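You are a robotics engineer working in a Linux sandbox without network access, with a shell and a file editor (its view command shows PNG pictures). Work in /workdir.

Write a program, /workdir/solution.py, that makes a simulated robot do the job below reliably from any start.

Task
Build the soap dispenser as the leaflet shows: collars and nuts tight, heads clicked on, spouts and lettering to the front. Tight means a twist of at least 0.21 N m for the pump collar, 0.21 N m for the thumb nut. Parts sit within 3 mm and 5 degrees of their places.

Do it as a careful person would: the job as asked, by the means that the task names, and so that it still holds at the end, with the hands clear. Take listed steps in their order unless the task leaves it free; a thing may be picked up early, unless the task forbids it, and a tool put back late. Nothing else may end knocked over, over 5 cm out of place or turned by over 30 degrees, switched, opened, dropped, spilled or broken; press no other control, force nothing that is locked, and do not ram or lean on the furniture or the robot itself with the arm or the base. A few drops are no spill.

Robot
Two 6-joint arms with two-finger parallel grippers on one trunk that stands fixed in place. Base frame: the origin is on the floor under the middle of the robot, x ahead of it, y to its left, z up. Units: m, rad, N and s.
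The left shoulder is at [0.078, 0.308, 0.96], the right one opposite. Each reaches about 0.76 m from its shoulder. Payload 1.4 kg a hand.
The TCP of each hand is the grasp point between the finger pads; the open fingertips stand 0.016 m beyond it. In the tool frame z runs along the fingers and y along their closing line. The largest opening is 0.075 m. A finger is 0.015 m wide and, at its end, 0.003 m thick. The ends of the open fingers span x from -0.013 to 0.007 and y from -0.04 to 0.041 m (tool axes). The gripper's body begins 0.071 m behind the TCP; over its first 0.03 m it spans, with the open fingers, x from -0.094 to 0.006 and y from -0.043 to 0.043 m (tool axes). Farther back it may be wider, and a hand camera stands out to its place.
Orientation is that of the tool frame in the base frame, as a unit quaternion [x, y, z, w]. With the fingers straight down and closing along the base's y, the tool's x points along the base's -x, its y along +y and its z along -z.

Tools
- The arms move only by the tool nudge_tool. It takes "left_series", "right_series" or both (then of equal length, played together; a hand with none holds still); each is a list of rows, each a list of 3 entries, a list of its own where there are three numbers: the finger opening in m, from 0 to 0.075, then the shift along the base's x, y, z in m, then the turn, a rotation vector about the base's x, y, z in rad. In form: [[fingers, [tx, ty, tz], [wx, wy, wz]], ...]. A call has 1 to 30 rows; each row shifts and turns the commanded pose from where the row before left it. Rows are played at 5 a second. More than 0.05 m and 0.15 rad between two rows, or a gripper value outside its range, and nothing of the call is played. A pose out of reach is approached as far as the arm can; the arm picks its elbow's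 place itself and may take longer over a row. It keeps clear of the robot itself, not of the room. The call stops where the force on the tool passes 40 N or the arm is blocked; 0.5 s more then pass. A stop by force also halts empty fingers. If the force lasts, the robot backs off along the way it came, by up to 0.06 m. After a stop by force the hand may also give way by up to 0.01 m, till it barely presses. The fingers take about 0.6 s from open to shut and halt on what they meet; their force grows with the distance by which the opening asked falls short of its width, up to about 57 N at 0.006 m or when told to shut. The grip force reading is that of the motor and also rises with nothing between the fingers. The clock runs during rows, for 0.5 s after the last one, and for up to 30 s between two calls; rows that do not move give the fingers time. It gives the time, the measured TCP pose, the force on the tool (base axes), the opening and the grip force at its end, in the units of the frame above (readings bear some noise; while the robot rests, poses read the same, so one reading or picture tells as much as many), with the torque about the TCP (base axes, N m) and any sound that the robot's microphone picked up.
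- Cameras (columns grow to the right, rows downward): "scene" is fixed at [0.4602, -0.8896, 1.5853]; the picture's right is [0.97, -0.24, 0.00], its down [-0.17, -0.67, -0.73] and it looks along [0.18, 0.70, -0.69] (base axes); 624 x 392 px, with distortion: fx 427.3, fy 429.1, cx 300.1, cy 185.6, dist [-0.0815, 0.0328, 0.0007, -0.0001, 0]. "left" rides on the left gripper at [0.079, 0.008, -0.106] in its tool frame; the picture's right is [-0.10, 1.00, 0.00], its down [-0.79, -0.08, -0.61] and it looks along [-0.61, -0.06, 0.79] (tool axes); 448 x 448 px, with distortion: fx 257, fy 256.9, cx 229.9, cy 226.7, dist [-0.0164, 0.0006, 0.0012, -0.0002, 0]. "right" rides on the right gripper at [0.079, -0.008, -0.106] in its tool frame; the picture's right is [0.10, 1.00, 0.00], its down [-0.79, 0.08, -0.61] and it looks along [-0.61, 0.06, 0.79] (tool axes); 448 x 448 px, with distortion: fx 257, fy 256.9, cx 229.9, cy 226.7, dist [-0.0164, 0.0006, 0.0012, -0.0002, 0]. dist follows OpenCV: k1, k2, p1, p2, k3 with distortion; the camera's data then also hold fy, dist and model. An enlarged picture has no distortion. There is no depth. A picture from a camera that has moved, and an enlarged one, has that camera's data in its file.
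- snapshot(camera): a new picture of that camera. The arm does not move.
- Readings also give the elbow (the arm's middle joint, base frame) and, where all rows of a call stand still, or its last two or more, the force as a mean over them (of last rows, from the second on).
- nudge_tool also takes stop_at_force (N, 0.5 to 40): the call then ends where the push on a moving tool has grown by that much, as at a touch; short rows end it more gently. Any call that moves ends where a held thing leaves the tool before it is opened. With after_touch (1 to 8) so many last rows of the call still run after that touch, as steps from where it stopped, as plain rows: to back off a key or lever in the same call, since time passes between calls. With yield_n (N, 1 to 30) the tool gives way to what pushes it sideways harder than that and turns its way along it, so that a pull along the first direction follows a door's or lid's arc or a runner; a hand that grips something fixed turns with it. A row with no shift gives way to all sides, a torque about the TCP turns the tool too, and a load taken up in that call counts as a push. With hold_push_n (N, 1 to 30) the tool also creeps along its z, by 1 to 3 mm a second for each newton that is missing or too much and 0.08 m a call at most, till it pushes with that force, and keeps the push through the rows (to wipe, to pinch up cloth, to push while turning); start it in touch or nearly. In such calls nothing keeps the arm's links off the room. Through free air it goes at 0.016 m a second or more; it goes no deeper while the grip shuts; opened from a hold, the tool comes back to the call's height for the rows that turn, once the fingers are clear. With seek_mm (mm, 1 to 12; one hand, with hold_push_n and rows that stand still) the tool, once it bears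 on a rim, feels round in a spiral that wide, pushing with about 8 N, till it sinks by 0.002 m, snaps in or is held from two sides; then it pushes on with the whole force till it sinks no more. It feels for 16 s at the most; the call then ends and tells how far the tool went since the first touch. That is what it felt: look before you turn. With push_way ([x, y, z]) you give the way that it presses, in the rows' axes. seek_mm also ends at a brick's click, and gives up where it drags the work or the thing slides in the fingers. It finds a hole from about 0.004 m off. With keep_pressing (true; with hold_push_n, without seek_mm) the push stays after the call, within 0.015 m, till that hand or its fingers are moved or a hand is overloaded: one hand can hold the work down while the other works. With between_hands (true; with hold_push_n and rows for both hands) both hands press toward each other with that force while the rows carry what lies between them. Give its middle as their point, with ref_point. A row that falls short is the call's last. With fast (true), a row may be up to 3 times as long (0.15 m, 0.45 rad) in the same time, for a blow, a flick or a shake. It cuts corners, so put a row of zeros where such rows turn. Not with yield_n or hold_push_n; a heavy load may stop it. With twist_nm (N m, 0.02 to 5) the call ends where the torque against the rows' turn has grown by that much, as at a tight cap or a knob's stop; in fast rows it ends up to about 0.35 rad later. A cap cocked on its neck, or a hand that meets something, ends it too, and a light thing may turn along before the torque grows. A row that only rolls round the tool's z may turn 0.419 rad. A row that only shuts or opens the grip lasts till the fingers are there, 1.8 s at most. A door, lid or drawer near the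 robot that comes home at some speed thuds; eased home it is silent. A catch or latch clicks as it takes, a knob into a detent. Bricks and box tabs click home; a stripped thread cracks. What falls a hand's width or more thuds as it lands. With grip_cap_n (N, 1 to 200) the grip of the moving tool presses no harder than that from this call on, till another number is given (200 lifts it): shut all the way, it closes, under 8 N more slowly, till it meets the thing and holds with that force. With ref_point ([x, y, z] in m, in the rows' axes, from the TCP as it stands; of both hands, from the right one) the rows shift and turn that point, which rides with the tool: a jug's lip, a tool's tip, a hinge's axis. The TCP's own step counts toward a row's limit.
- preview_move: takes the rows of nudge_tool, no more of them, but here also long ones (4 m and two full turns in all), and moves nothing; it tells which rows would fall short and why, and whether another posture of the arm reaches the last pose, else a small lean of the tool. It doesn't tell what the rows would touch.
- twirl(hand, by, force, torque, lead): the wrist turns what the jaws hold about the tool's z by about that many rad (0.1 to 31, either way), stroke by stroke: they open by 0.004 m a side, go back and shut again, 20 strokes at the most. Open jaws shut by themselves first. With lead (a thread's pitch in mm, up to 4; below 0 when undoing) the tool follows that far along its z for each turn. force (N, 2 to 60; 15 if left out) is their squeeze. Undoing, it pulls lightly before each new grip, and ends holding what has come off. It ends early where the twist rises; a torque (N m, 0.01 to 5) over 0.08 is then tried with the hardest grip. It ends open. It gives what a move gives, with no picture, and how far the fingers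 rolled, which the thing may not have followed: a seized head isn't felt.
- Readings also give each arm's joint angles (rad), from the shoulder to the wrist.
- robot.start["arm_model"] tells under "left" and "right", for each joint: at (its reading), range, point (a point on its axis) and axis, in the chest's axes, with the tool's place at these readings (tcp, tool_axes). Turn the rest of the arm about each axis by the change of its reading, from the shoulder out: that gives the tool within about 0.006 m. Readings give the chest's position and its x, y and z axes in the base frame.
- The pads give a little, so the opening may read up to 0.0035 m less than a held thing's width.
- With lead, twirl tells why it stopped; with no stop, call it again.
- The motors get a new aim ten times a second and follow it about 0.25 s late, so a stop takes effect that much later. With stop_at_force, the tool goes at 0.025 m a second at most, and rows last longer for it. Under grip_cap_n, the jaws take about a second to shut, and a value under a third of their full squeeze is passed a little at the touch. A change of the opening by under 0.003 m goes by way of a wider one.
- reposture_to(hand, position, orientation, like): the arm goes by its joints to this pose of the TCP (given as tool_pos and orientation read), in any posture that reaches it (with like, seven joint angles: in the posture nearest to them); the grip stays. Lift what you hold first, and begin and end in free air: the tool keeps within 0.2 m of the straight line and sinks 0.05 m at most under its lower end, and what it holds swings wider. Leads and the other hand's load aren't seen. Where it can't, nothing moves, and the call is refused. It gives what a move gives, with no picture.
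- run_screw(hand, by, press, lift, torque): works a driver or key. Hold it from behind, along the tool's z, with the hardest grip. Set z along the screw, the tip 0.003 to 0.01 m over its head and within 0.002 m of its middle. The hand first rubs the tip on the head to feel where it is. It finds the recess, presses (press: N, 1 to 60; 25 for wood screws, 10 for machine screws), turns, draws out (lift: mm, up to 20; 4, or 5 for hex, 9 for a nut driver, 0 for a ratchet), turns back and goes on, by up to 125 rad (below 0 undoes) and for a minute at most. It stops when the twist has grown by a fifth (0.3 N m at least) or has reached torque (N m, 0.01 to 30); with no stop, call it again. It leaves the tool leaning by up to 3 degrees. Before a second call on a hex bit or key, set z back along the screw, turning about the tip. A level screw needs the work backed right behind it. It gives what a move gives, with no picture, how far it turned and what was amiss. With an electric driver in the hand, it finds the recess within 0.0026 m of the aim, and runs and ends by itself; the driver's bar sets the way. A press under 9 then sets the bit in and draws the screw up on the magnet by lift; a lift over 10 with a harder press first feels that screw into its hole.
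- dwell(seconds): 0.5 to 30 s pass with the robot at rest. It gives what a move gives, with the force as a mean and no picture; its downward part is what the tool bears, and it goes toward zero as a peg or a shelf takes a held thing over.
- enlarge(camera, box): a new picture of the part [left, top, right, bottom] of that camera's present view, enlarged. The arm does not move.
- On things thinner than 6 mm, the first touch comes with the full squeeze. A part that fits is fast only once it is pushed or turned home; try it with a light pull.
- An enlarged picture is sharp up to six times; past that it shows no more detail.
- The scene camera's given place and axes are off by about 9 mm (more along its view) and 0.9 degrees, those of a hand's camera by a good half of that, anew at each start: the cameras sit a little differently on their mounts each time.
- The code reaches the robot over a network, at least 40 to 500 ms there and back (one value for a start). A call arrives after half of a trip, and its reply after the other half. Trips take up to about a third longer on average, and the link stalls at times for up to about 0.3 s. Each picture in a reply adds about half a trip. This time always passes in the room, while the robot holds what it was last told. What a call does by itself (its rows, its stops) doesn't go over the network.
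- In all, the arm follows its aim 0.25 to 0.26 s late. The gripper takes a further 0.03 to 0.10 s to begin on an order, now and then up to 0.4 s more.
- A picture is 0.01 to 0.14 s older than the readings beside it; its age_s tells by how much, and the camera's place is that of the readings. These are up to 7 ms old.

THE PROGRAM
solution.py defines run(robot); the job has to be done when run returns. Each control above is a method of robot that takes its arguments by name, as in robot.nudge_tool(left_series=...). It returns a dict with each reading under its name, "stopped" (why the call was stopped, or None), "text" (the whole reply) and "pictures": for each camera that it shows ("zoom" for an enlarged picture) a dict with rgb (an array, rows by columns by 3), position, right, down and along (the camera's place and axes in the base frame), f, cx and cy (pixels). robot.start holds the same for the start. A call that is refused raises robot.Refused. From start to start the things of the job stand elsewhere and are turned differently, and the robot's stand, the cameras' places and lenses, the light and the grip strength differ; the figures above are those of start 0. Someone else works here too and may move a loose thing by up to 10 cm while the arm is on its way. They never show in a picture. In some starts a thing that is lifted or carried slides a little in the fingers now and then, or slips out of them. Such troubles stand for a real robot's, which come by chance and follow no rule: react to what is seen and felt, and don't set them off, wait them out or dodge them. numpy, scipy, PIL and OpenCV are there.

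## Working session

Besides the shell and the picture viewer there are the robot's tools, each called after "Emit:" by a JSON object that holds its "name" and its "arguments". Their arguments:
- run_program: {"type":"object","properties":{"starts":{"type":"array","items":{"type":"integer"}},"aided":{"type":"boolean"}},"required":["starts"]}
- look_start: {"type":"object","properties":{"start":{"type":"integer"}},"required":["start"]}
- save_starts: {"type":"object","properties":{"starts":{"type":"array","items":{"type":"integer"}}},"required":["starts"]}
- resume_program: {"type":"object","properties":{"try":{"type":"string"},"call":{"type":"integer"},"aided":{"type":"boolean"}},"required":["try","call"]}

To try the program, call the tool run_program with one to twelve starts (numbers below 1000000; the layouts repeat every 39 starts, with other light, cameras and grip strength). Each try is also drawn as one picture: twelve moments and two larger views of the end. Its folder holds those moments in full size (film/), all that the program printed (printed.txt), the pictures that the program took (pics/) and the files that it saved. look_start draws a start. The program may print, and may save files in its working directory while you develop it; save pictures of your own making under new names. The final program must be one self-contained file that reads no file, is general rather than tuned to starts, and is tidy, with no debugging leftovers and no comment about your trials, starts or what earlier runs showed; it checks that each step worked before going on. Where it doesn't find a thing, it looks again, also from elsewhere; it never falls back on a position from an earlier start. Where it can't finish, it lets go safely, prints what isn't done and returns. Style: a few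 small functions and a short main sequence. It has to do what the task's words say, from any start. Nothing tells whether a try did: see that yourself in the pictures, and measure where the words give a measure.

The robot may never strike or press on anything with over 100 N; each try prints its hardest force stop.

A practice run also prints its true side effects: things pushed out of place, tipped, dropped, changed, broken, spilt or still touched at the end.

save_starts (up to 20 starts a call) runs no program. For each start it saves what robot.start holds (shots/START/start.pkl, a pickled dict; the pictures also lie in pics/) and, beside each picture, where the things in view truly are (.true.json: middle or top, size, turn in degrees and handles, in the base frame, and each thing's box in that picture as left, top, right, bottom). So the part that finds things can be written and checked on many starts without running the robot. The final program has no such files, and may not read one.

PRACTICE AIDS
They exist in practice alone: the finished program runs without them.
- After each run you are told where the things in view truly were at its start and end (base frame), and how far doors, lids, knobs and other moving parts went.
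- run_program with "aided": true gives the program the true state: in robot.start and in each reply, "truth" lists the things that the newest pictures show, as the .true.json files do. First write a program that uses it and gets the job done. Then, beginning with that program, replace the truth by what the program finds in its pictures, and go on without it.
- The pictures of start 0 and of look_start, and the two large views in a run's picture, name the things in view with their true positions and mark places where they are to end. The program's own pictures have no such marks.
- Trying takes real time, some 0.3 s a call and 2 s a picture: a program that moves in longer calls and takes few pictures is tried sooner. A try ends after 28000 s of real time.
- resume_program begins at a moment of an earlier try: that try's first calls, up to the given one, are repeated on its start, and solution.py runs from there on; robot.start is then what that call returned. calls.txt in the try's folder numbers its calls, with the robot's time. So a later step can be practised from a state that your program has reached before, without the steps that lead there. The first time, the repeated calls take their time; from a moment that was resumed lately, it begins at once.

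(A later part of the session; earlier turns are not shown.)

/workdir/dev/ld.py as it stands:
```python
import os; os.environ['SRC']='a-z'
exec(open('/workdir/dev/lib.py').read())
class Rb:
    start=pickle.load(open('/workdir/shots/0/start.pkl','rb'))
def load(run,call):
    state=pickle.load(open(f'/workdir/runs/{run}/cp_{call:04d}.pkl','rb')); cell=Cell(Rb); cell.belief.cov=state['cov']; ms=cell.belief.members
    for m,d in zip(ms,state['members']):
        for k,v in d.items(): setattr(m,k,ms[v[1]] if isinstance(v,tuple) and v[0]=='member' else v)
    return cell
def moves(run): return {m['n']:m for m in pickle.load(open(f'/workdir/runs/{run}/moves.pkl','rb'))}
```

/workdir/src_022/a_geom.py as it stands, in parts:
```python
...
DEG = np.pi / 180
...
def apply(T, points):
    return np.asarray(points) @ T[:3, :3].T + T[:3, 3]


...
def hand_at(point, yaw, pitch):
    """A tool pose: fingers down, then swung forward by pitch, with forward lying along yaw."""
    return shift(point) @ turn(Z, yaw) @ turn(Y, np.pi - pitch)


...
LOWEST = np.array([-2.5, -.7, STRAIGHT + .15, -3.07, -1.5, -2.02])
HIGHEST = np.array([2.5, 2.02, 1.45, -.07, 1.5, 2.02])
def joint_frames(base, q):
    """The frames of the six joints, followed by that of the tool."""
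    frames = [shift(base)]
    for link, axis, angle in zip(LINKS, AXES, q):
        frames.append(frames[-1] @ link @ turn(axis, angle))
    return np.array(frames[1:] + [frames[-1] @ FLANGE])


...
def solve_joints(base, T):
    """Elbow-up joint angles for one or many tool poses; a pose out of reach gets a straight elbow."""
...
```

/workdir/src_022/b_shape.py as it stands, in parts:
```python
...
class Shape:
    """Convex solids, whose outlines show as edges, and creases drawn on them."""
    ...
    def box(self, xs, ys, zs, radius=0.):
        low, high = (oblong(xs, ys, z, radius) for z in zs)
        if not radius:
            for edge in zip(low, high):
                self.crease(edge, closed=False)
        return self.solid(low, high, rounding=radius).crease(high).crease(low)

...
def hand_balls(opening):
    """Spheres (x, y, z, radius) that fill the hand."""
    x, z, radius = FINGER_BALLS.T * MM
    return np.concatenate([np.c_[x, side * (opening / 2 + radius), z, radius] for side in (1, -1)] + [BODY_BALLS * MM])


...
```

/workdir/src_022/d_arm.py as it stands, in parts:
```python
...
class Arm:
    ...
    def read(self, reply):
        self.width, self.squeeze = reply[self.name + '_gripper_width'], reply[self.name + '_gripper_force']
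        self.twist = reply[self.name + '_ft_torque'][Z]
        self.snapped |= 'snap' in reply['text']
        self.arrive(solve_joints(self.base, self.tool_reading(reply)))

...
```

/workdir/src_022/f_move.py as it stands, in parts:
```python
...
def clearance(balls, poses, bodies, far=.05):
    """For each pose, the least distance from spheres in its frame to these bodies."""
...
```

```bash
cd /workdir; grep -E 'lags|stopped' runs/023_start43/log.txt | cut -c1-200 | grep -E 'lags|mean' -A1 | head -40; grep mean runs/023_start43/log.txt | sed 's/.*mean//'; cat > dev/t.py <<'E'
exec(open('/workdir/dev/ld.py').read())
import re
out=pickle.load(open('/workdir/runs/023_start43/prev.pkl','rb')); print(out[3][4][:500])
shelf=Shape().box((-100, 130), (-420, 420), (840, 895)); base=np.array([.06,.3,.96])
for y,z,yaw,pitch,t in out:
    m=re.search(r'rows? (\d+)[^\n]*?(robot\'s body|itself|joint|other)',t)
    if m:
        x=.36-.01*(int(m[1])-1); T=hand_at([x,y,z],yaw*DEG,pitch*DEG); q=solve_joints(base,T); F=joint_frames(base,q)
        sl=np.minimum(q-LOWEST,HIGHEST-q).min()
        if sl>0: print(y,z,yaw,pitch,'x %.2f'%x,m[2],'shelf %.0f'%(1e3*clearance(hand_balls(.05),T[None],[(shelf,np.eye(4))],.2)[0]),'wrist',(F[4,:3,3]*1e3).round(),'r %.0f'%(1e3*np.hypot(*F[4,:2,3])),'cam',(apply(T,[.086,0,-.114])*1e3).round())
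E
python3 dev/t.py
```

```text
  10.8 c4 lags [[ -8.7 -12.5 -16.8 -15.5 -17.4 -13.6]
  16.7 c7 lags [[ -2.2 -16.4  -5.3 -18.2 -20.3 -17.9]
  22.7 c10 lags [[ -1.2   6.1 -25.  -15.4 -13.  -22.2]
  26.3 c12 STOPPED stopped in row 1 (left hand): the force on the tool changed by as much as was asked; the commanded pose now lies on the row's line, as far along as the tool got
--
  31.4 c15 lags [[ -5.5 -15.2  -5.7 -28.  -14.3  -9.6]
  35.1 c17 lags [[-12.5   0.5 -29.9 -10.1  -6.8  -8.8]
  36.4 c18 STOPPED stopped in row 1 (left hand): the force on the tool changed by as much as was asked; the commanded pose now lies on the row's line, as far along as the tool got
--
  41.6 c21 lags [[-10.7  -2.8 -19.3 -15.2 -14.2 -12. ]
  45.3 c23 lags [[ -6.6  -6.9 -17.3 -15.1 -12.  -13.4]
  46.7 c24 STOPPED stopped in row 1 (left hand): the force on the tool changed by as much as was asked; the commanded pose now lies on the row's line, as far along as the tool got
--
  52.0 c27 lags [[ -4.  -11.3  -1.  -26.7 -19.5 -16.4]
  55.8 c29 lags [[ -9.   -6.8 -21.  -11.3 -12.7 -10.2]
 [-5.9 -1.6 -3.3  1.   0.4  5.9]
 [ 1.4 -9.2  5.6  0.4 -3.7  0. ]
 [ 1.9 10.9 -6.8 -2.   2.8 -4.2]
 [ 1.9 -2.2  0.1 -5.8 -3.   3.3]
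 [ -4.2   5.5 -13.6   6.8   3.    0.6]
 [-4.4  5.3 -7.1  0.6  2.8  6.9]
 [ 1.6  1.3 -1.2  1.8  1.3 -1. ]
 [ 1.5 -1.4  8.6 -8.  -2.1  2.5]
 [-6.6  3.  -8.1  4.3  3.5  8. ]
left hand would fall short: row 9, 10, 11, 12, 13, 14, 15, 16, 17, 18, 19, 20, 21, 22, 23 (row 9: the arm would meet the robot's body; short by 0.012 m and 0.0 rad; no clear posture reaches the last pose from here)
-0.12 0.78 -75 15 x 0.22 robot's body shelf 37 wrist [ 220. -119.  952.] r 250 cam [191. -11. 868.]
-0.12 0.78 -75 38 x 0.23 robot's body shelf 44 wrist [212. -55. 938.] r 219 cam [194.  13. 817.]
-0.12 0.78 -35 15 x 0.25 robot's body shelf 4 wrist [ 250. -120.  952.] r 277 cam [158. -55. 868.]
-0.12 0.78 -35 38 x 0.28 robot's body shelf 20 wrist [225. -81. 938.] r 239 cam [167. -41. 817.]
-0.12 0.78 0 15 x 0.26 robot's body shelf -7 wrist [ 259. -120.  952.] r 286 cam [ 147. -120.  868.]
-0.12 0.78 0 38 x 0.31 robot's body shelf 24 wrist [ 242. -120.  938.] r 270 cam [ 172. -120.  817.]
-0.12 0.78 45 15 x 0.22 robot's body shelf -14 wrist [ 220. -120.  952.] r 250 cam [ 140. -200.  868.]
-0.12 0.85 -75 15 x 0.20 robot's body shelf 24 wrist [ 200. -119. 1022.] r 233 cam [171. -11. 938.]
-0.12 0.85 -75 38 x 0.20 robot's body shelf 10 wrist [ 182.  -55. 1008.] r 190 cam [164.  13. 887.]
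-0.12 0.85 -35 15 x 0.19 robot's body shelf 19 wrist [ 190. -120. 1022.] r 224 cam [ 98. -55. 938.]
-0.12 0.85 -35 38 x 0.19 robot's body shelf -32 wrist [ 135.  -81. 1008.] r 157 cam [ 77. -41. 887.]
-0.12 0.85 0 15 x 0.16 robot's body shelf 11 wrist [ 159. -120. 1022.] r 200 cam [  47. -120.  938.]
-0.12 0.85 0 38 x 0.17 robot's body shelf -32 wrist [ 102. -120. 1008.] r 158 cam [  32. -120.  887.]
-0.05 0.78 -75 15 x 0.22 robot's body shelf 37 wrist [220. -49. 952.] r 225 cam [191.  59. 868.]
-0.05 0.78 -75 38 x 0.23 robot's body shelf 44 wrist [212.  15. 938.] r 213 cam [194.  83. 817.]
-0.05 0.78 -35 15 x 0.24 robot's body shelf -6 wrist [240. -50. 952.] r 245 cam [148.  15. 868.]
-0.05 0.78 -35 38 x 0.28 robot's body shelf 20 wrist [225. -11. 938.] r 225 cam [167.  29. 817.]
-0.05 0.78 0 15 x 0.26 robot's body shelf -7 wrist [259. -50. 952.] r 264 cam [147. -50. 868.]
-0.05 0.78 0 38 x 0.31 robot's body shelf 24 wrist [242. -50. 938.] r 247 cam [172. -50. 817.]
-0.05 0.78 45 15 x 0.23 robot's body shelf -4 wrist [230. -50. 952.] r 235 cam [ 150. -130.  868.]
-0.05 0.85 -75 15 x 0.20 robot's body shelf 24 wrist [ 200.  -49. 1022.] r 206 cam [171.  59. 938.]
-0.05 0.85 -75 38 x 0.20 robot's body shelf 10 wrist [ 182.   15. 1008.] r 183 cam [164.  83. 887.]
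-0.05 0.85 -35 15 x 0.19 robot's body shelf 19 wrist [ 190.  -50. 1022.] r 196 cam [ 98.  15. 938.]
-0.05 0.85 -35 38 x 0.19 robot's body shelf -32 wrist [ 135.  -11. 1008.] r 135 cam [ 77.  29. 887.]
-0.05 0.85 0 15 x 0.16 robot's body shelf 11 wrist [ 159.  -50. 1022.] r 167 cam [ 47. -50. 938.]
-0.05 0.85 0 38 x 0.17 robot's body shelf -32 wrist [ 102.  -50. 1008.] r 114 cam [ 32. -50. 887.]
-0.05 0.85 45 15 x 0.19 robot's body shelf 19 wrist [ 190.  -50. 1022.] r 196 cam [ 110. -130.  938.]
0.05 0.78 -75 15 x 0.22 robot's body shelf 37 wrist [220.  51. 952.] r 226 cam [191. 159. 868.]
0.05 0.78 -75 38 x 0.23 robot's body shelf 44 wrist [212. 115. 938.] r 242 cam [194. 183. 817.]
0.05 0.78 -35 15 x 0.25 robot's body shelf 4 wrist [250.  50. 952.] r 255 cam [158. 115. 868.]
0.05 0.78 -35 38 x 0.28 robot's body shelf 20 wrist [225.  89. 938.] r 241 cam [167. 129. 817.]
0.05 0.78 0 15 x 0.25 robot's body shelf -17 wrist [249.  50. 952.] r 254 cam [137.  50. 868.]
0.05 0.78 0 38 x 0.31 robot's body shelf 24 wrist [242.  50. 938.] r 247 cam [172.  50. 817.]
0.05 0.78 45 15 x 0.23 robot's body shelf -4 wrist [230.  50. 952.] r 235 cam [150. -30. 868.]
0.05 0.78 45 38 x 0.28 robot's body shelf 33 wrist [232.   2. 938.] r 232 cam [182. -48. 817.]
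0.05 0.85 -75 15 x 0.20 robot's body shelf 24 wrist [ 200.   51. 1022.] r 206 cam [171. 159. 938.]
0.05 0.85 -75 38 x 0.20 robot's body shelf 10 wrist [ 182.  115. 1008.] r 216 cam [164. 183. 887.]
0.05 0.85 -35 15 x 0.19 robot's body shelf 19 wrist [ 190.   50. 1022.] r 196 cam [ 98. 115. 938.]
0.05 0.85 -35 38 x 0.19 robot's body shelf -32 wrist [ 135.   89. 1008.] r 161 cam [ 77. 129. 887.]
0.05 0.85 0 15 x 0.16 robot's body shelf 11 wrist [ 159.   50. 1022.] r 167 cam [ 47.  50. 938.]
0.05 0.85 0 38 x 0.17 robot's body shelf -32 wrist [ 102.   50. 1008.] r 114 cam [ 32.  50. 887.]
0.05 0.85 45 15 x 0.19 robot's body shelf 19 wrist [ 190.   50. 1022.] r 196 cam [110. -30. 938.]
0.15 0.78 -75 15 x 0.22 robot's body shelf 37 wrist [220. 151. 952.] r 266 cam [191. 259. 868.]
0.15 0.78 -75 38 x 0.23 robot's body shelf 44 wrist [212. 215. 938.] r 303 cam [194. 283. 817.]
0.15 0.78 -35 15 x 0.24 robot's body shelf -6 wrist [240. 150. 952.] r 283 cam [148. 215. 868.]
0.15 0.78 -35 38 x 0.28 robot's body shelf 20 wrist [225. 189. 938.] r 293 cam [167. 229. 817.]
0.15 0.78 0 15 x 0.24 robot's body shelf -27 wrist [239. 150. 952.] r 283 cam [127. 150. 868.]
0.15 0.78 0 38 x 0.31 robot's body shelf 24 wrist [242. 150. 938.] r 285 cam [172. 150. 817.]
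0.15 0.78 45 15 x 0.22 robot's body shelf -14 wrist [220. 150. 952.] r 266 cam [140.  70. 868.]
0.15 0.78 45 38 x 0.28 robot's body shelf 33 wrist [232. 102. 938.] r 254 cam [182.  52. 817.]
0.15 0.85 -75 15 x 0.20 robot's body shelf 24 wrist [ 200.  151. 1022.] r 250 cam [171. 259. 938.]
0.15 0.85 -75 38 x 0.20 robot's body shelf 10 wrist [ 182.  215. 1008.] r 282 cam [164. 283. 887.]
0.15 0.85 -35 15 x 0.19 robot's body shelf 19 wrist [ 190.  150. 1022.] r 242 cam [ 98. 215. 938.]
0.15 0.85 -35 38 x 0.22 robot's body shelf -32 wrist [ 165.  189. 1008.] r 250 cam [107. 229. 887.]
0.15 0.85 0 15 x 0.16 robot's body shelf 11 wrist [ 159.  150. 1022.] r 219 cam [ 47. 150. 938.]
0.15 0.85 0 38 x 0.17 robot's body shelf -32 wrist [ 102.  150. 1008.] r 182 cam [ 32. 150. 887.]
0.15 0.85 45 15 x 0.19 robot's body shelf 19 wrist [ 190.  150. 1022.] r 242 cam [110.  70. 938.]
0.15 0.85 45 38 x 0.20 robot's body shelf -32 wrist [ 152.  102. 1008.] r 183 cam [102.  52. 887.]
0.3 0.78 -75 15 x 0.22 robot's body shelf 37 wrist [220. 301. 952.] r 372 cam [191. 409. 868.]
0.3 0.78 -75 38 x 0.23 robot's body shelf 45 wrist [212. 365. 938.] r 423 cam [194. 433. 817.]
0.3 0.78 -35 15 x 0.23 robot's body shelf -16 wrist [230. 300. 952.] r 378 cam [138. 365. 868.]
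0.3 0.78 -35 38 x 0.28 robot's body shelf 20 wrist [225. 339. 938.] r 406 cam [167. 379. 817.]
0.3 0.78 0 15 x 0.23 robot's body shelf -37 wrist [229. 300. 952.] r 378 cam [117. 300. 868.]
0.3 0.78 0 38 x 0.31 robot's body shelf 24 wrist [242. 300. 938.] r 386 cam [172. 300. 817.]
0.3 0.78 45 15 x 0.23 robot's body shelf -4 wrist [230. 300. 952.] r 377 cam [150. 220. 868.]
0.3 0.78 45 38 x 0.28 robot's body shelf 33 wrist [232. 252. 938.] r 343 cam [182. 202. 817.]
0.3 0.78 90 15 x 0.22 robot's body shelf 44 wrist [220. 299. 952.] r 372 cam [220. 187. 868.]
0.3 0.85 -75 15 x 0.20 robot's body shelf 24 wrist [ 200.  301. 1022.] r 361 cam [171. 409. 938.]
0.3 0.85 -75 38 x 0.20 robot's body shelf 13 wrist [ 182.  365. 1008.] r 408 cam [164. 433. 887.]
0.3 0.85 -35 15 x 0.19 robot's body shelf 19 wrist [ 190.  300. 1022.] r 355 cam [ 98. 365. 938.]
0.3 0.85 0 15 x 0.25 robot's body shelf 19 wrist [ 249.  300. 1022.] r 390 cam [137. 300. 938.]
0.3 0.85 45 15 x 0.19 robot's body shelf 19 wrist [ 190.  300. 1022.] r 355 cam [110. 220. 938.]
0.3 0.85 90 15 x 0.20 robot's body shelf 26 wrist [ 200.  299. 1022.] r 360 cam [200. 187. 938.]
0.45 0.78 -35 15 x 0.21 robot's body shelf 40 wrist [210. 450. 952.] r 497 cam [118. 515. 868.]
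0.45 0.78 -35 38 x 0.23 robot's body shelf 41 wrist [175. 489. 938.] r 519 cam [117. 529. 817.]
0.45 0.78 0 15 x 0.18 robot's body shelf 6 wrist [179. 450. 952.] r 484 cam [ 67. 450. 868.]
0.45 0.78 0 38 x 0.21 robot's body shelf 12 wrist [142. 450. 938.] r 472 cam [ 72. 450. 817.]
0.45 0.78 45 15 x 0.23 robot's body shelf -4 wrist [230. 450. 952.] r 505 cam [150. 370. 868.]
0.45 0.78 45 38 x 0.28 robot's body shelf 33 wrist [232. 402. 938.] r 464 cam [182. 352. 817.]
0.45 0.78 90 15 x 0.22 robot's body shelf 49 wrist [220. 449. 952.] r 500 cam [220. 337. 868.]
0.45 0.78 90 38 x 0.22 robot's body shelf 46 wrist [220. 382. 938.] r 441 cam [220. 312. 817.]
0.45 0.85 -35 15 x 0.19 robot's body shelf 23 wrist [ 190.  450. 1022.] r 489 cam [ 98. 515. 938.]
0.45 0.85 -35 38 x 0.19 robot's body shelf 14 wrist [ 135.  489. 1008.] r 507 cam [ 77. 529. 887.]
0.45 0.85 0 15 x 0.16 robot's body shelf 11 wrist [ 159.  450. 1022.] r 477 cam [ 47. 450. 938.]
0.45 0.85 0 38 x 0.17 robot's body shelf -1 wrist [ 102.  450. 1008.] r 461 cam [ 32. 450. 887.]
0.45 0.85 45 15 x 0.18 robot's body shelf 19 wrist [ 180.  450. 1022.] r 484 cam [100. 370. 938.]
0.45 0.85 45 38 x 0.21 robot's body shelf -32 wrist [ 162.  402. 1008.] r 434 cam [112. 352. 887.]
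```

```bash
cd /workdir && wc -l src/* && cat src/a_geom.py src/b_shape.py
```

```text
  164 src/a_geom.py
  261 src/b_shape.py
  280 src/c_see.py
  293 src/d_arm.py
  175 src/e_cell.py
  226 src/f_move.py
   92 src/g_plan.py
  209 src/h_hand.py
   76 src/i_screw.py
  141 src/j_clear.py
   81 src/z_main.py
 1998 total
"""Builds the soap dispenser with two soft, loosely calibrated arms.

The hand cameras fit edge models of the parts.  One Kalman filter turns these fits into the places of
all things and the errors of the arms, so each part is steered home by what is seen next to it.
Every part has its origin under its middle, z up and its front towards -x.
"""
import collections
import contextlib
import copy
import functools
import itertools

import cv2
import numpy as np
from scipy.spatial import ConvexHull
from scipy.spatial.transform import Rotation

MM = 1e-3
DEG = np.pi / 180
X, Y, Z = range(3)
UP = np.array([0., 0., 1.])
TABLE, MAT = .75, .008


class Trouble(Exception):
    """A step did not work out."""


class Lost(Trouble):
    """A thing is not where it was believed to be."""

    def __init__(self, thing):
        super().__init__(f'lost sight of the {thing.name}')
        self.thing = thing


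# ---------------------------------------------------------------- geometry

def shift(*p):
    T = np.eye(4)
    T[:3, 3] = p[0] if len(p) == 1 else p
    return T


def turn(axis, angle):
    T = np.eye(4)
    i, j = (axis + 1) % 3, (axis + 2) % 3
    T[i, i] = T[j, j] = np.cos(angle)
    T[j, i] = np.sin(angle)
    T[i, j] = -T[j, i]
    return T


def inv(T):
    out = np.eye(4)
    out[:3, :3] = T[:3, :3].T
    out[:3, 3] = -T[:3, 3] @ T[:3, :3]
    return out


def apply(T, points):
    return np.asarray(points) @ T[:3, :3].T + T[:3, 3]


def unit(v):
    return v / (np.linalg.norm(v, axis=-1, keepdims=True) + 1e-12)


def exp6(d):
    T = shift(d[:3])
    T[:3, :3] = Rotation.from_rotvec(d[3:]).as_matrix()
    return T


def log6(T):
    return np.r_[T[:3, 3], Rotation.from_matrix(T[:3, :3]).as_rotvec()]


def adjoint(T):
    R, (x, y, z) = T[:3, :3], T[:3, 3]
    return np.block([[R, np.array([[0, -z, y], [z, 0, -x], [-y, x, 0]]) @ R], [0 * R, R]])


def gap(A, B):
    """The shift of the origin and the turn that take pose A to pose B, in the outer axes."""
    return np.r_[B[:3, 3] - A[:3, 3], Rotation.from_matrix(B[:3, :3] @ A[:3, :3].T).as_rotvec()]


def nudged(T, d):
    """The pose that lies the gap d from T."""
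    out = exp6(d) @ T
    out[:3, 3] = T[:3, 3] + d[:3]
    return out


def between(A, B, share):
    return nudged(A, share * gap(A, B))


def heading(T):
    return np.arctan2(T[1, 0], T[0, 0])


def wrap(angle):
    return (angle + np.pi) % (2 * np.pi) - np.pi


def doubt(level, height=0., tilt=0., yaw=0.):
    """Standard deviations of a pose, given in mm and degrees."""
    return np.array([level * MM, level * MM, height * MM, tilt * DEG, tilt * DEG, yaw * DEG]) + 1e-5


def hand_at(point, yaw, pitch):
    """A tool pose: fingers down, then swung forward by pitch, with forward lying along yaw."""
    return shift(point) @ turn(Z, yaw) @ turn(Y, np.pi - pitch)


# ---------------------------------------------------------------- arm kinematics

SHOULDER, UPPER, FORE, RISE, WRIST, CRANK, FINGER = .02, .264, .245, .06, .074, .044, .1663
AXES = Z, Y, Y, Y, X, Z
LINKS = np.eye(4), shift(SHOULDER, 0, 0), shift(0, 0, UPPER), shift(FORE, 0, RISE), shift(0, 0, -WRIST), np.eye(4)
FLANGE = shift(-CRANK, 0, -FINGER) @ turn(Y, np.pi)
MASSES = np.array([0, 1.3, 1, .45, .35, .75])
CENTROIDS = np.array([[0, 0, 0, 1], [0, 0, .13, 1], [.125, 0, .05, 1], [0, 0, -.05, 1], [0, 0, -.01, 1], [0, 0, -.08, 1]])
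STRAIGHT = -np.arctan2(FORE, RISE)
LOWEST = np.array([-2.5, -.7, STRAIGHT + .15, -3.07, -1.5, -2.02])
HIGHEST = np.array([2.5, 2.02, 1.45, -.07, 1.5, 2.02])


def joint_frames(base, q):
    """The frames of the six joints, followed by that of the tool."""
    frames = [shift(base)]
    for link, axis, angle in zip(LINKS, AXES, q):
        frames.append(frames[-1] @ link @ turn(axis, angle))
    return np.array(frames[1:] + [frames[-1] @ FLANGE])


def joint_twists(frames, about):
    """How each joint (column) moves the point about and turns the tool."""
    axes = frames[range(6), :3, AXES]
    return np.c_[np.cross(axes, about - frames[:6, :3, 3]), axes].T


def gravity_torques(frames):
    lift = [joint_twists(frames, (frame @ centroid)[:3])[Z] for frame, centroid in zip(frames, CENTROIDS)]
    return -9.8 * MASSES @ np.tril(lift)


def solve_joints(base, T):
    """Elbow-up joint angles for one or many tool poses; a pose out of reach gets a straight elbow."""
    x, y, z = np.moveaxis((T @ [-CRANK, 0, -FINGER, 1])[..., :3] - base, -1, 0)
    swing = np.arctan2(y, x)
    c, s = np.cos(swing)[..., None], np.sin(swing)[..., None]
    R = T[..., :3, :3] * [-1, 1, -1]
    ahead, aside = c * R[..., 0, :] + s * R[..., 1, :], c * R[..., 1, :] - s * R[..., 0, :]
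    lean = np.arctan2(ahead[..., 2], R[..., 2, 2])
    r, h = np.hypot(x, y) - SHOULDER + WRIST * np.sin(lean), z + WRIST * np.cos(lean)
    fore = np.hypot(FORE, RISE)
    bend = np.arccos(np.clip((r * r + h * h - UPPER ** 2 - fore ** 2) / (2 * UPPER * fore), -1, 1))
    upper = np.arctan2(r, h) - np.arctan2(fore * np.sin(bend), UPPER + fore * np.cos(bend))
    elbow = bend + STRAIGHT
    return np.stack([swing, upper, elbow, lean - upper - elbow, -np.arcsin(np.clip(aside[..., 2], -1, 1)),
                     np.arctan2(aside[..., 0], aside[..., 1])], -1)


# ---------------------------------------------------------------- models of things (given in mm)

def circle(radius, z, x=0., y=0., count=40):
    t = np.linspace(0, 2 * np.pi, count, endpoint=False)
    return np.c_[x + radius * np.cos(t), y + radius * np.sin(t), np.full(count, z)]


def oblong(xs, ys, z, radius=0.):
    corners = np.array([[xs[1], ys[1]], [xs[0], ys[1]], [xs[0], ys[0]], [xs[1], ys[0]]])
    centres = corners - radius * np.array([[1, 1], [-1, 1], [-1, -1], [1, -1]])
    t = (np.arange(4)[:, None] + np.linspace(0, 1, 5 if radius else 1)) * np.pi / 2
    flat = (centres[:, None] + radius * np.stack([np.cos(t), np.sin(t)], 2)).reshape(-1, 2)
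    return np.c_[flat, np.full(len(flat), z)]


def about(middle, half):
    return middle - half, middle + half


class Shape:
    """Convex solids, whose outlines show as edges, and creases drawn on them."""

    def __init__(self, colour=None, turns=1):
        self.colour, self.turns = colour, [turn(Z, 2 * np.pi * k / turns) for k in range(turns)]
        self.points, self.creases, self.solids = np.zeros((0, 3)), np.zeros((0, 2), int), []
        self.blocks, self.cloud, self.core = np.zeros((0, 7)), np.zeros((0, 3)), np.zeros((0, 3))
        self.rests, self.grips = [np.eye(4)], []

    def add(self, points):
        self.points = np.r_[self.points, np.asarray(points) * MM]
        return np.arange(len(self.points) - len(points), len(self.points))

    def crease(self, points, closed=True):
        ids = self.add(points)
        self.creases = np.r_[self.creases, np.c_[ids, np.roll(ids, -1)][:len(ids) if closed else -1]]
        return self

    def solid(self, *parts, rounding=0., outlined=True):
        """Adds the hull of these points, a rounded block around it, and points all over and well inside it."""
        ids = self.add(np.concatenate(parts))
        planes = np.unique(ConvexHull(self.points[ids]).equations.round(6), axis=0)
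        self.solids.append((ids, planes, outlined))
        low, high = self.points[ids].min(0), self.points[ids].max(0)
        self.blocks = np.r_[self.blocks, [[*(low + high) / 2, *(high - low) / 2, rounding * MM]]]
        grid = np.array(list(itertools.product(*(np.linspace(a, b, min(int((b - a) / .014) + 3, 21))
                                                 for a, b in zip(low, high)))))
        grid = grid[(grid @ planes[:, :3].T + planes[:, 3]).max(1) < 2 * MM]
        self.cloud = np.r_[self.cloud, grid]
        some = np.random.default_rng(0).choice(grid, int(2.5 * len(grid) ** .45))
        self.core = np.r_[self.core, some + np.clip((low + high) / 2 - some, -.005, .005) * .6]
        return self

    def box(self, xs, ys, zs, radius=0.):
        low, high = (oblong(xs, ys, z, radius) for z in zs)
        if not radius:
            for edge in zip(low, high):
                self.crease(edge, closed=False)
        return self.solid(low, high, rounding=radius).crease(high).crease(low)

    def lathe(self, *profile, x=0., y=0., rims=()):
        """A convex turned solid through (radius, z) points; rims lists the points that show as creases."""
        for i in rims:
            self.crease(circle(*profile[i], x, y))
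        return self.solid(*(circle(*point, x, y) for point in profile), rounding=max(profile)[0])

    def pipe(self, start, end, radius):
        ring = circle(radius, 0, count=16)
        ring = ring[:, :1] * [0, 1, 0] + ring[:, 1:2] * np.cross(unit(np.subtract(end, start)), [0, 1, 0])
        return self.solid(start + ring, end + ring)

    def middle(self):
        return (self.points.min(0) + self.points.max(0)) / 2

    def resting(self, *leans):
        """Sets the ways to rest on a floor, each as a turn about the thing's own z and a tilt, in degrees."""
        self.rests = []
        for spin, tilt in leans:
            T = turn(Y, tilt * DEG) @ turn(Z, spin * DEG) @ shift(-self.middle())
            self.rests.append(shift(0, 0, -apply(T, self.points)[:, Z].min()) @ T)
        return self

    def held(self, point, width, yaws, pitches, cost=0.):
        """Adds grips that pinch the thing about this point."""
        for yaw, pitch in itertools.product(yaws, pitches):
            tool = hand_at(np.array(point) * MM, yaw * DEG, pitch * DEG) @ shift(-PINCH)
            balls = hand_balls(width * MM + .006)
            if (self.distance(apply(tool, balls[:, :3])) > balls[:, 3]).all():
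                self.grips.append(Grip(tool, width * MM, cost))
        return self

    def distance(self, points):
        centres, halves, rounding = self.blocks[:, :3], self.blocks[:, 3:6], self.blocks[:, 6]
        outside = lambda a, b: np.hypot(np.maximum(a, 0), np.maximum(b, 0)) + np.minimum(np.maximum(a, b), 0)
        x, y, z = np.moveaxis(abs(points[..., None, :] - centres) - halves, -1, 0)
        return outside(outside(x + rounding, y + rounding) - rounding, z).min(-1)

    def hides(self, points, eye, grow):
        """Which of these points cannot be seen from the eye when the solids are grown."""
        hidden, rays = np.zeros(len(points), bool), unit(points - eye)
        middles, radii = self.blocks[:, :3] - eye, np.linalg.norm(self.blocks[:, 3:6], axis=1) + .003
        grazed = (middles ** 2).sum(1) - (rays @ middles.T) ** 2 < radii ** 2
        for k in np.flatnonzero(grazed.any(0)):
            near, planes = grazed[:, k], self.solids[k][1]
            at_point = points[near] @ planes[:, :3].T + planes[:, 3] - grow
            at_eye = planes[:, :3] @ eye + planes[:, 3] - grow
            crossing = at_point / (at_point - at_eye + 1e-12)
            enters = np.where(at_point > 0, np.where(at_eye > 0, 2, crossing), 0).max(1)
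            leaves = np.where((at_eye > 0) & (at_point <= 0), crossing, 1).min(1)
            hidden[near] |= enters < leaves
        return hidden


# ---------------------------------------------------------------- the hand

Grip = collections.namedtuple('Grip', 'tool width cost')
WIDEST = .075
PINCH = np.array([-1, 0, 9]) * MM     # the spot on the pads that meets a part
FINGER_EDGE = np.array([(-59.7, 2.9, -47), (-17.2, .1, .1), (-4.2, 0, 14.2), (6, .1, 14.9), (6.4, 2.8, 16),
                        (6.6, 7.8, -12.6), (6.6, 15.8, -31.9)])
FINGER_BALLS = np.array([(5, 14.5, 1.5), (-3, 13, 1.5), (4.5, 6, 2), (-9, 6, 2), (4, -3, 2.5), (-6, -3, 2.5),
                         (-17, -3, 2), (3, -13, 4), (-11, -13, 4), (-26, -13, 3), (0, -30, 6), (-18, -30, 6),
                         (-40, -30, 5), (-52, -40, 7), *((x, -54, 10) for x in (-3, -24, -45, -65)), (-82, -60, 10)])
BODY_BALLS = np.array([(x, y, -93, 23) for x in (-72, -44, -16) for y in (-21, 21)] + [
    (x, y, -78, 10) for x, ys in ((-87, range(-36, 37, 12)), (-66, (-36, 36)), (-44, (-36, 36))) for y in ys] + [
    (-44, 0, -130, 36), (-44, 0, -170, 40), (20, 0, -125, 12), (55, 0, -120, 12), (86, 0, -114, 24)])


@functools.lru_cache(None)
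def hand_shape(opening):
    """The hand as its camera sees it, at an opening in mm."""
    shape = Shape()
    tip = [(-4.2, 0, 14.2), (6.4, 0, 16), (6.4, 2.8, 16), (-17.2, 0, 0)]
    neck = [(6.6, 0, -12.6), (6.6, 7.8, -12.6), (-28.6, 0, -12.6)]
    root = [(6.6, 0, -56), (6.6, 27, -56), (-68, 2, -56), (-68, 20, -56)]
    for side in 1, -1:
        edge, *rings = ((np.array(ring) + [0, opening / 2, 0]) * [1, side, 1] for ring in (FINGER_EDGE, tip, neck, root))
        shape.crease(edge, closed=False).solid(*rings[:2], outlined=False).solid(*rings[1:], outlined=False)
    return shape.solid(*(oblong((-94, 10), (-70, 70), z) for z in (-60, -75)), outlined=False)


@functools.lru_cache(None)
def limb_shapes(margin):
    """Boxes around the forearm and around the hand's body, grown by a margin in mm."""
    def boxes(*spans):
        shape = Shape()
        for span in spans:
            shape.box(*(np.array(span) + [-margin, margin]))
        return shape
    return (boxes([(-40, 285), (-45, 45), (-40, 100)]),
            boxes([(-95, 10), (-46, 46), (-115, margin / 2 - 71)], [(-85, 0), (-42, 42), (-270, -115)],
                  [(0, 112), (-30, 30), (-145, -90)]))


def hand_balls(opening):
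    """Spheres (x, y, z, radius) that fill the hand."""
    x, z, radius = FINGER_BALLS.T * MM
    return np.concatenate([np.c_[x, side * (opening / 2 + radius), z, radius] for side in (1, -1)] + [BODY_BALLS * MM])


# ---------------------------------------------------------------- the kit

AROUND, SQUARE, STEEP = range(0, 360, 15), range(0, 360, 90), (8, 15, 22, 30, 38, 46)
ROWS = {'green': 68, 'purple': 0, 'orange': -68}
POSTS = 124, -124


def bracket_shape():
    shape = Shape('grey').box((-43, 28), (-138, 138), (0, 26), 5).box((28, 30.9), (-100, 100), (0, 74.3))
    for y in ROWS.values():
        shape.crease(oblong(about(0, 21.7), about(y, 24.8), 26)).crease(oblong(about(-34, 2.65), about(y, 22.9), 26))
    for y in POSTS:
        shape.lathe((7, 26), (7, 113.8), y=y, rims=[1]).lathe((3.8, 113.8), (3.8, 135.3), (3.1, 136), y=y)
        shape.crease(circle(3.5, 28, 59.7, np.sign(y) * 34, 16)[:, ::-1])
    for y in POSTS:
        shape.held((0, y, 62), 14, range(0, 360, 20), (25, 38, 50, 62))
    return shape


def plate_shape(colour):
    shape = Shape(colour).box((-1.95, 1.95), (-21.9, 21.9), (0, 29.9)).resting((0, 90), (180, 90))
    return shape.held((0, 0, 24), 44, (0,), STEEP).held((0, 0, 24), 4, (90, 270), STEEP, .7)


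def refill_shape(colour):
    rings = [oblong(about(0, 16.1 + 5 * np.sin(t)), about(0, 19.1 + 5 * np.sin(t)), z, 5 * np.sin(t) + .01)
             for t in np.linspace(0, np.pi / 2, 4) for z in (5 - 5 * np.cos(t), 104 + 5 * np.cos(t))]
    shape = Shape(colour, 2).solid(*rings, rounding=5).lathe((11.4, 109), (11.4, 123), (10.9, 124))
    shape.crease(circle(8.5, 124)).resting((0, 0), (0, 90), (90, 90))
    for z, cost in (88, 0), (62, .2), (30, .8):
        shape.held((0, 0, z), 48, (0, 180), range(-180, 180, 12), cost)
        shape.held((0, 0, z), 42, (90, 270), range(-180, 180, 12), cost)
    return shape.held((0, 0, 119), 23, AROUND, (20, 35, 50, 62), 1)


def insert_shape():
    shape = Shape('grey', 24).lathe((2.55, 0), (2.55, 73)).lathe((2.55, 73), (7.5, 83), (7.5, 113))
    shape.lathe((11.6, 113), (11.6, 115), rims=[1]).lathe((6.45, 115), (6.45, 129.8), (5.5, 130.8))
    shape.lathe((3.95, 130.8), (3.95, 138.2), (3.2, 139)).resting((0, 85.4))
    return shape.held((0, 0, 125), 13, AROUND, (22, 30, 38, 46, 54))


def collar_shape():
    shape = Shape('black', 24).lathe((15.5, 0), (15.5, 14.2), (14.5, 17), rims=[2]).crease(circle(7.15, 17))
    return shape.held((0, 0, 11), 31, AROUND, STEEP)


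def with_bar(shape, z):
    shape.box((-23, 23), (-138, 138), (z, z + 8), 6)
    for radius, ys in (17.1, ROWS.values()), (4.55, POSTS):
        for y in ys:
            shape.crease(circle(radius, z + 8, y=y))
    return shape


def bar_shape():
    return with_bar(Shape('grey', 2), 0).held((0, 0, 6), 46, (90, 270), STEEP)


def nut_shape():
    shape = Shape('gold', 24).lathe((13.9, 4.1), (13.9, 13.3), (13, 14.2), rims=[2]).crease(circle(4.3, 14.2))
    shape.lathe((7.2, 0), (7.2, 4.1))
    return shape.held((0, 0, 10.5), 28, AROUND, STEEP)


def head_shape():
    shape = Shape('grey').lathe((12, 9.6), (12, 19.1), (11, 20.2), rims=[1, 2]).lathe((6.4, 0), (6.4, 9.6))
    shape.pipe((-11, 0, 15.8), (-30, 0, 15.8), 3.8).pipe((-30, 0, 15.8), (-36, 0, 11), 3.8)
    return shape.held((0, 0, 15), 24, range(-60, 61, 15), STEEP)


def left_mat_shape(stocked=False):
    shape = Shape('blue').box((-35, 204), (-142.4, 142.4), (-8, 0), 10)
    blue = shape.core[shape.core[:, X] > .04]
    for y in 100, -100:
        shape.box((-29.8, 29.8), about(y, 5), (0, 8))
    for y in 90, 0, -90:
        shape.box(about(75, 7.7), about(y, 27.7), (0, 10.5), 2)
        if stocked:
            shape.box(about(75, 1.95), about(y, 21.9), (0, 29.9))
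    if stocked:
        with_bar(shape, 8)
    shape.core = blue
    return shape


def right_mat_shape():
    shape = Shape('blue').box((-230, 29.7), (-120, 120), (-7.3, 0), 10).box((-20, 20), (-100, 100), (106.8, 116.2), 4)
    for y in 96.2, -96.2:
        shape.box((-19.3, 19.3), about(y, 3.8), (0, 106.8))
    return shape


def room_shape():
    """The table, its cluttered back and the wall, as they lie around the right mat."""
    shape = Shape()
    for xs, ys, zs in (((-280, 600), (-900, 1030), (-200, -8)), ((55, 600), (-900, 460), (-8, 230)),
                       ((172, 600), (460, 1030), (-8, 230)), ((-900, 600), (1030, 1100), (-200, 700))):
        shape.box(xs, ys, zs)
    return shape
```

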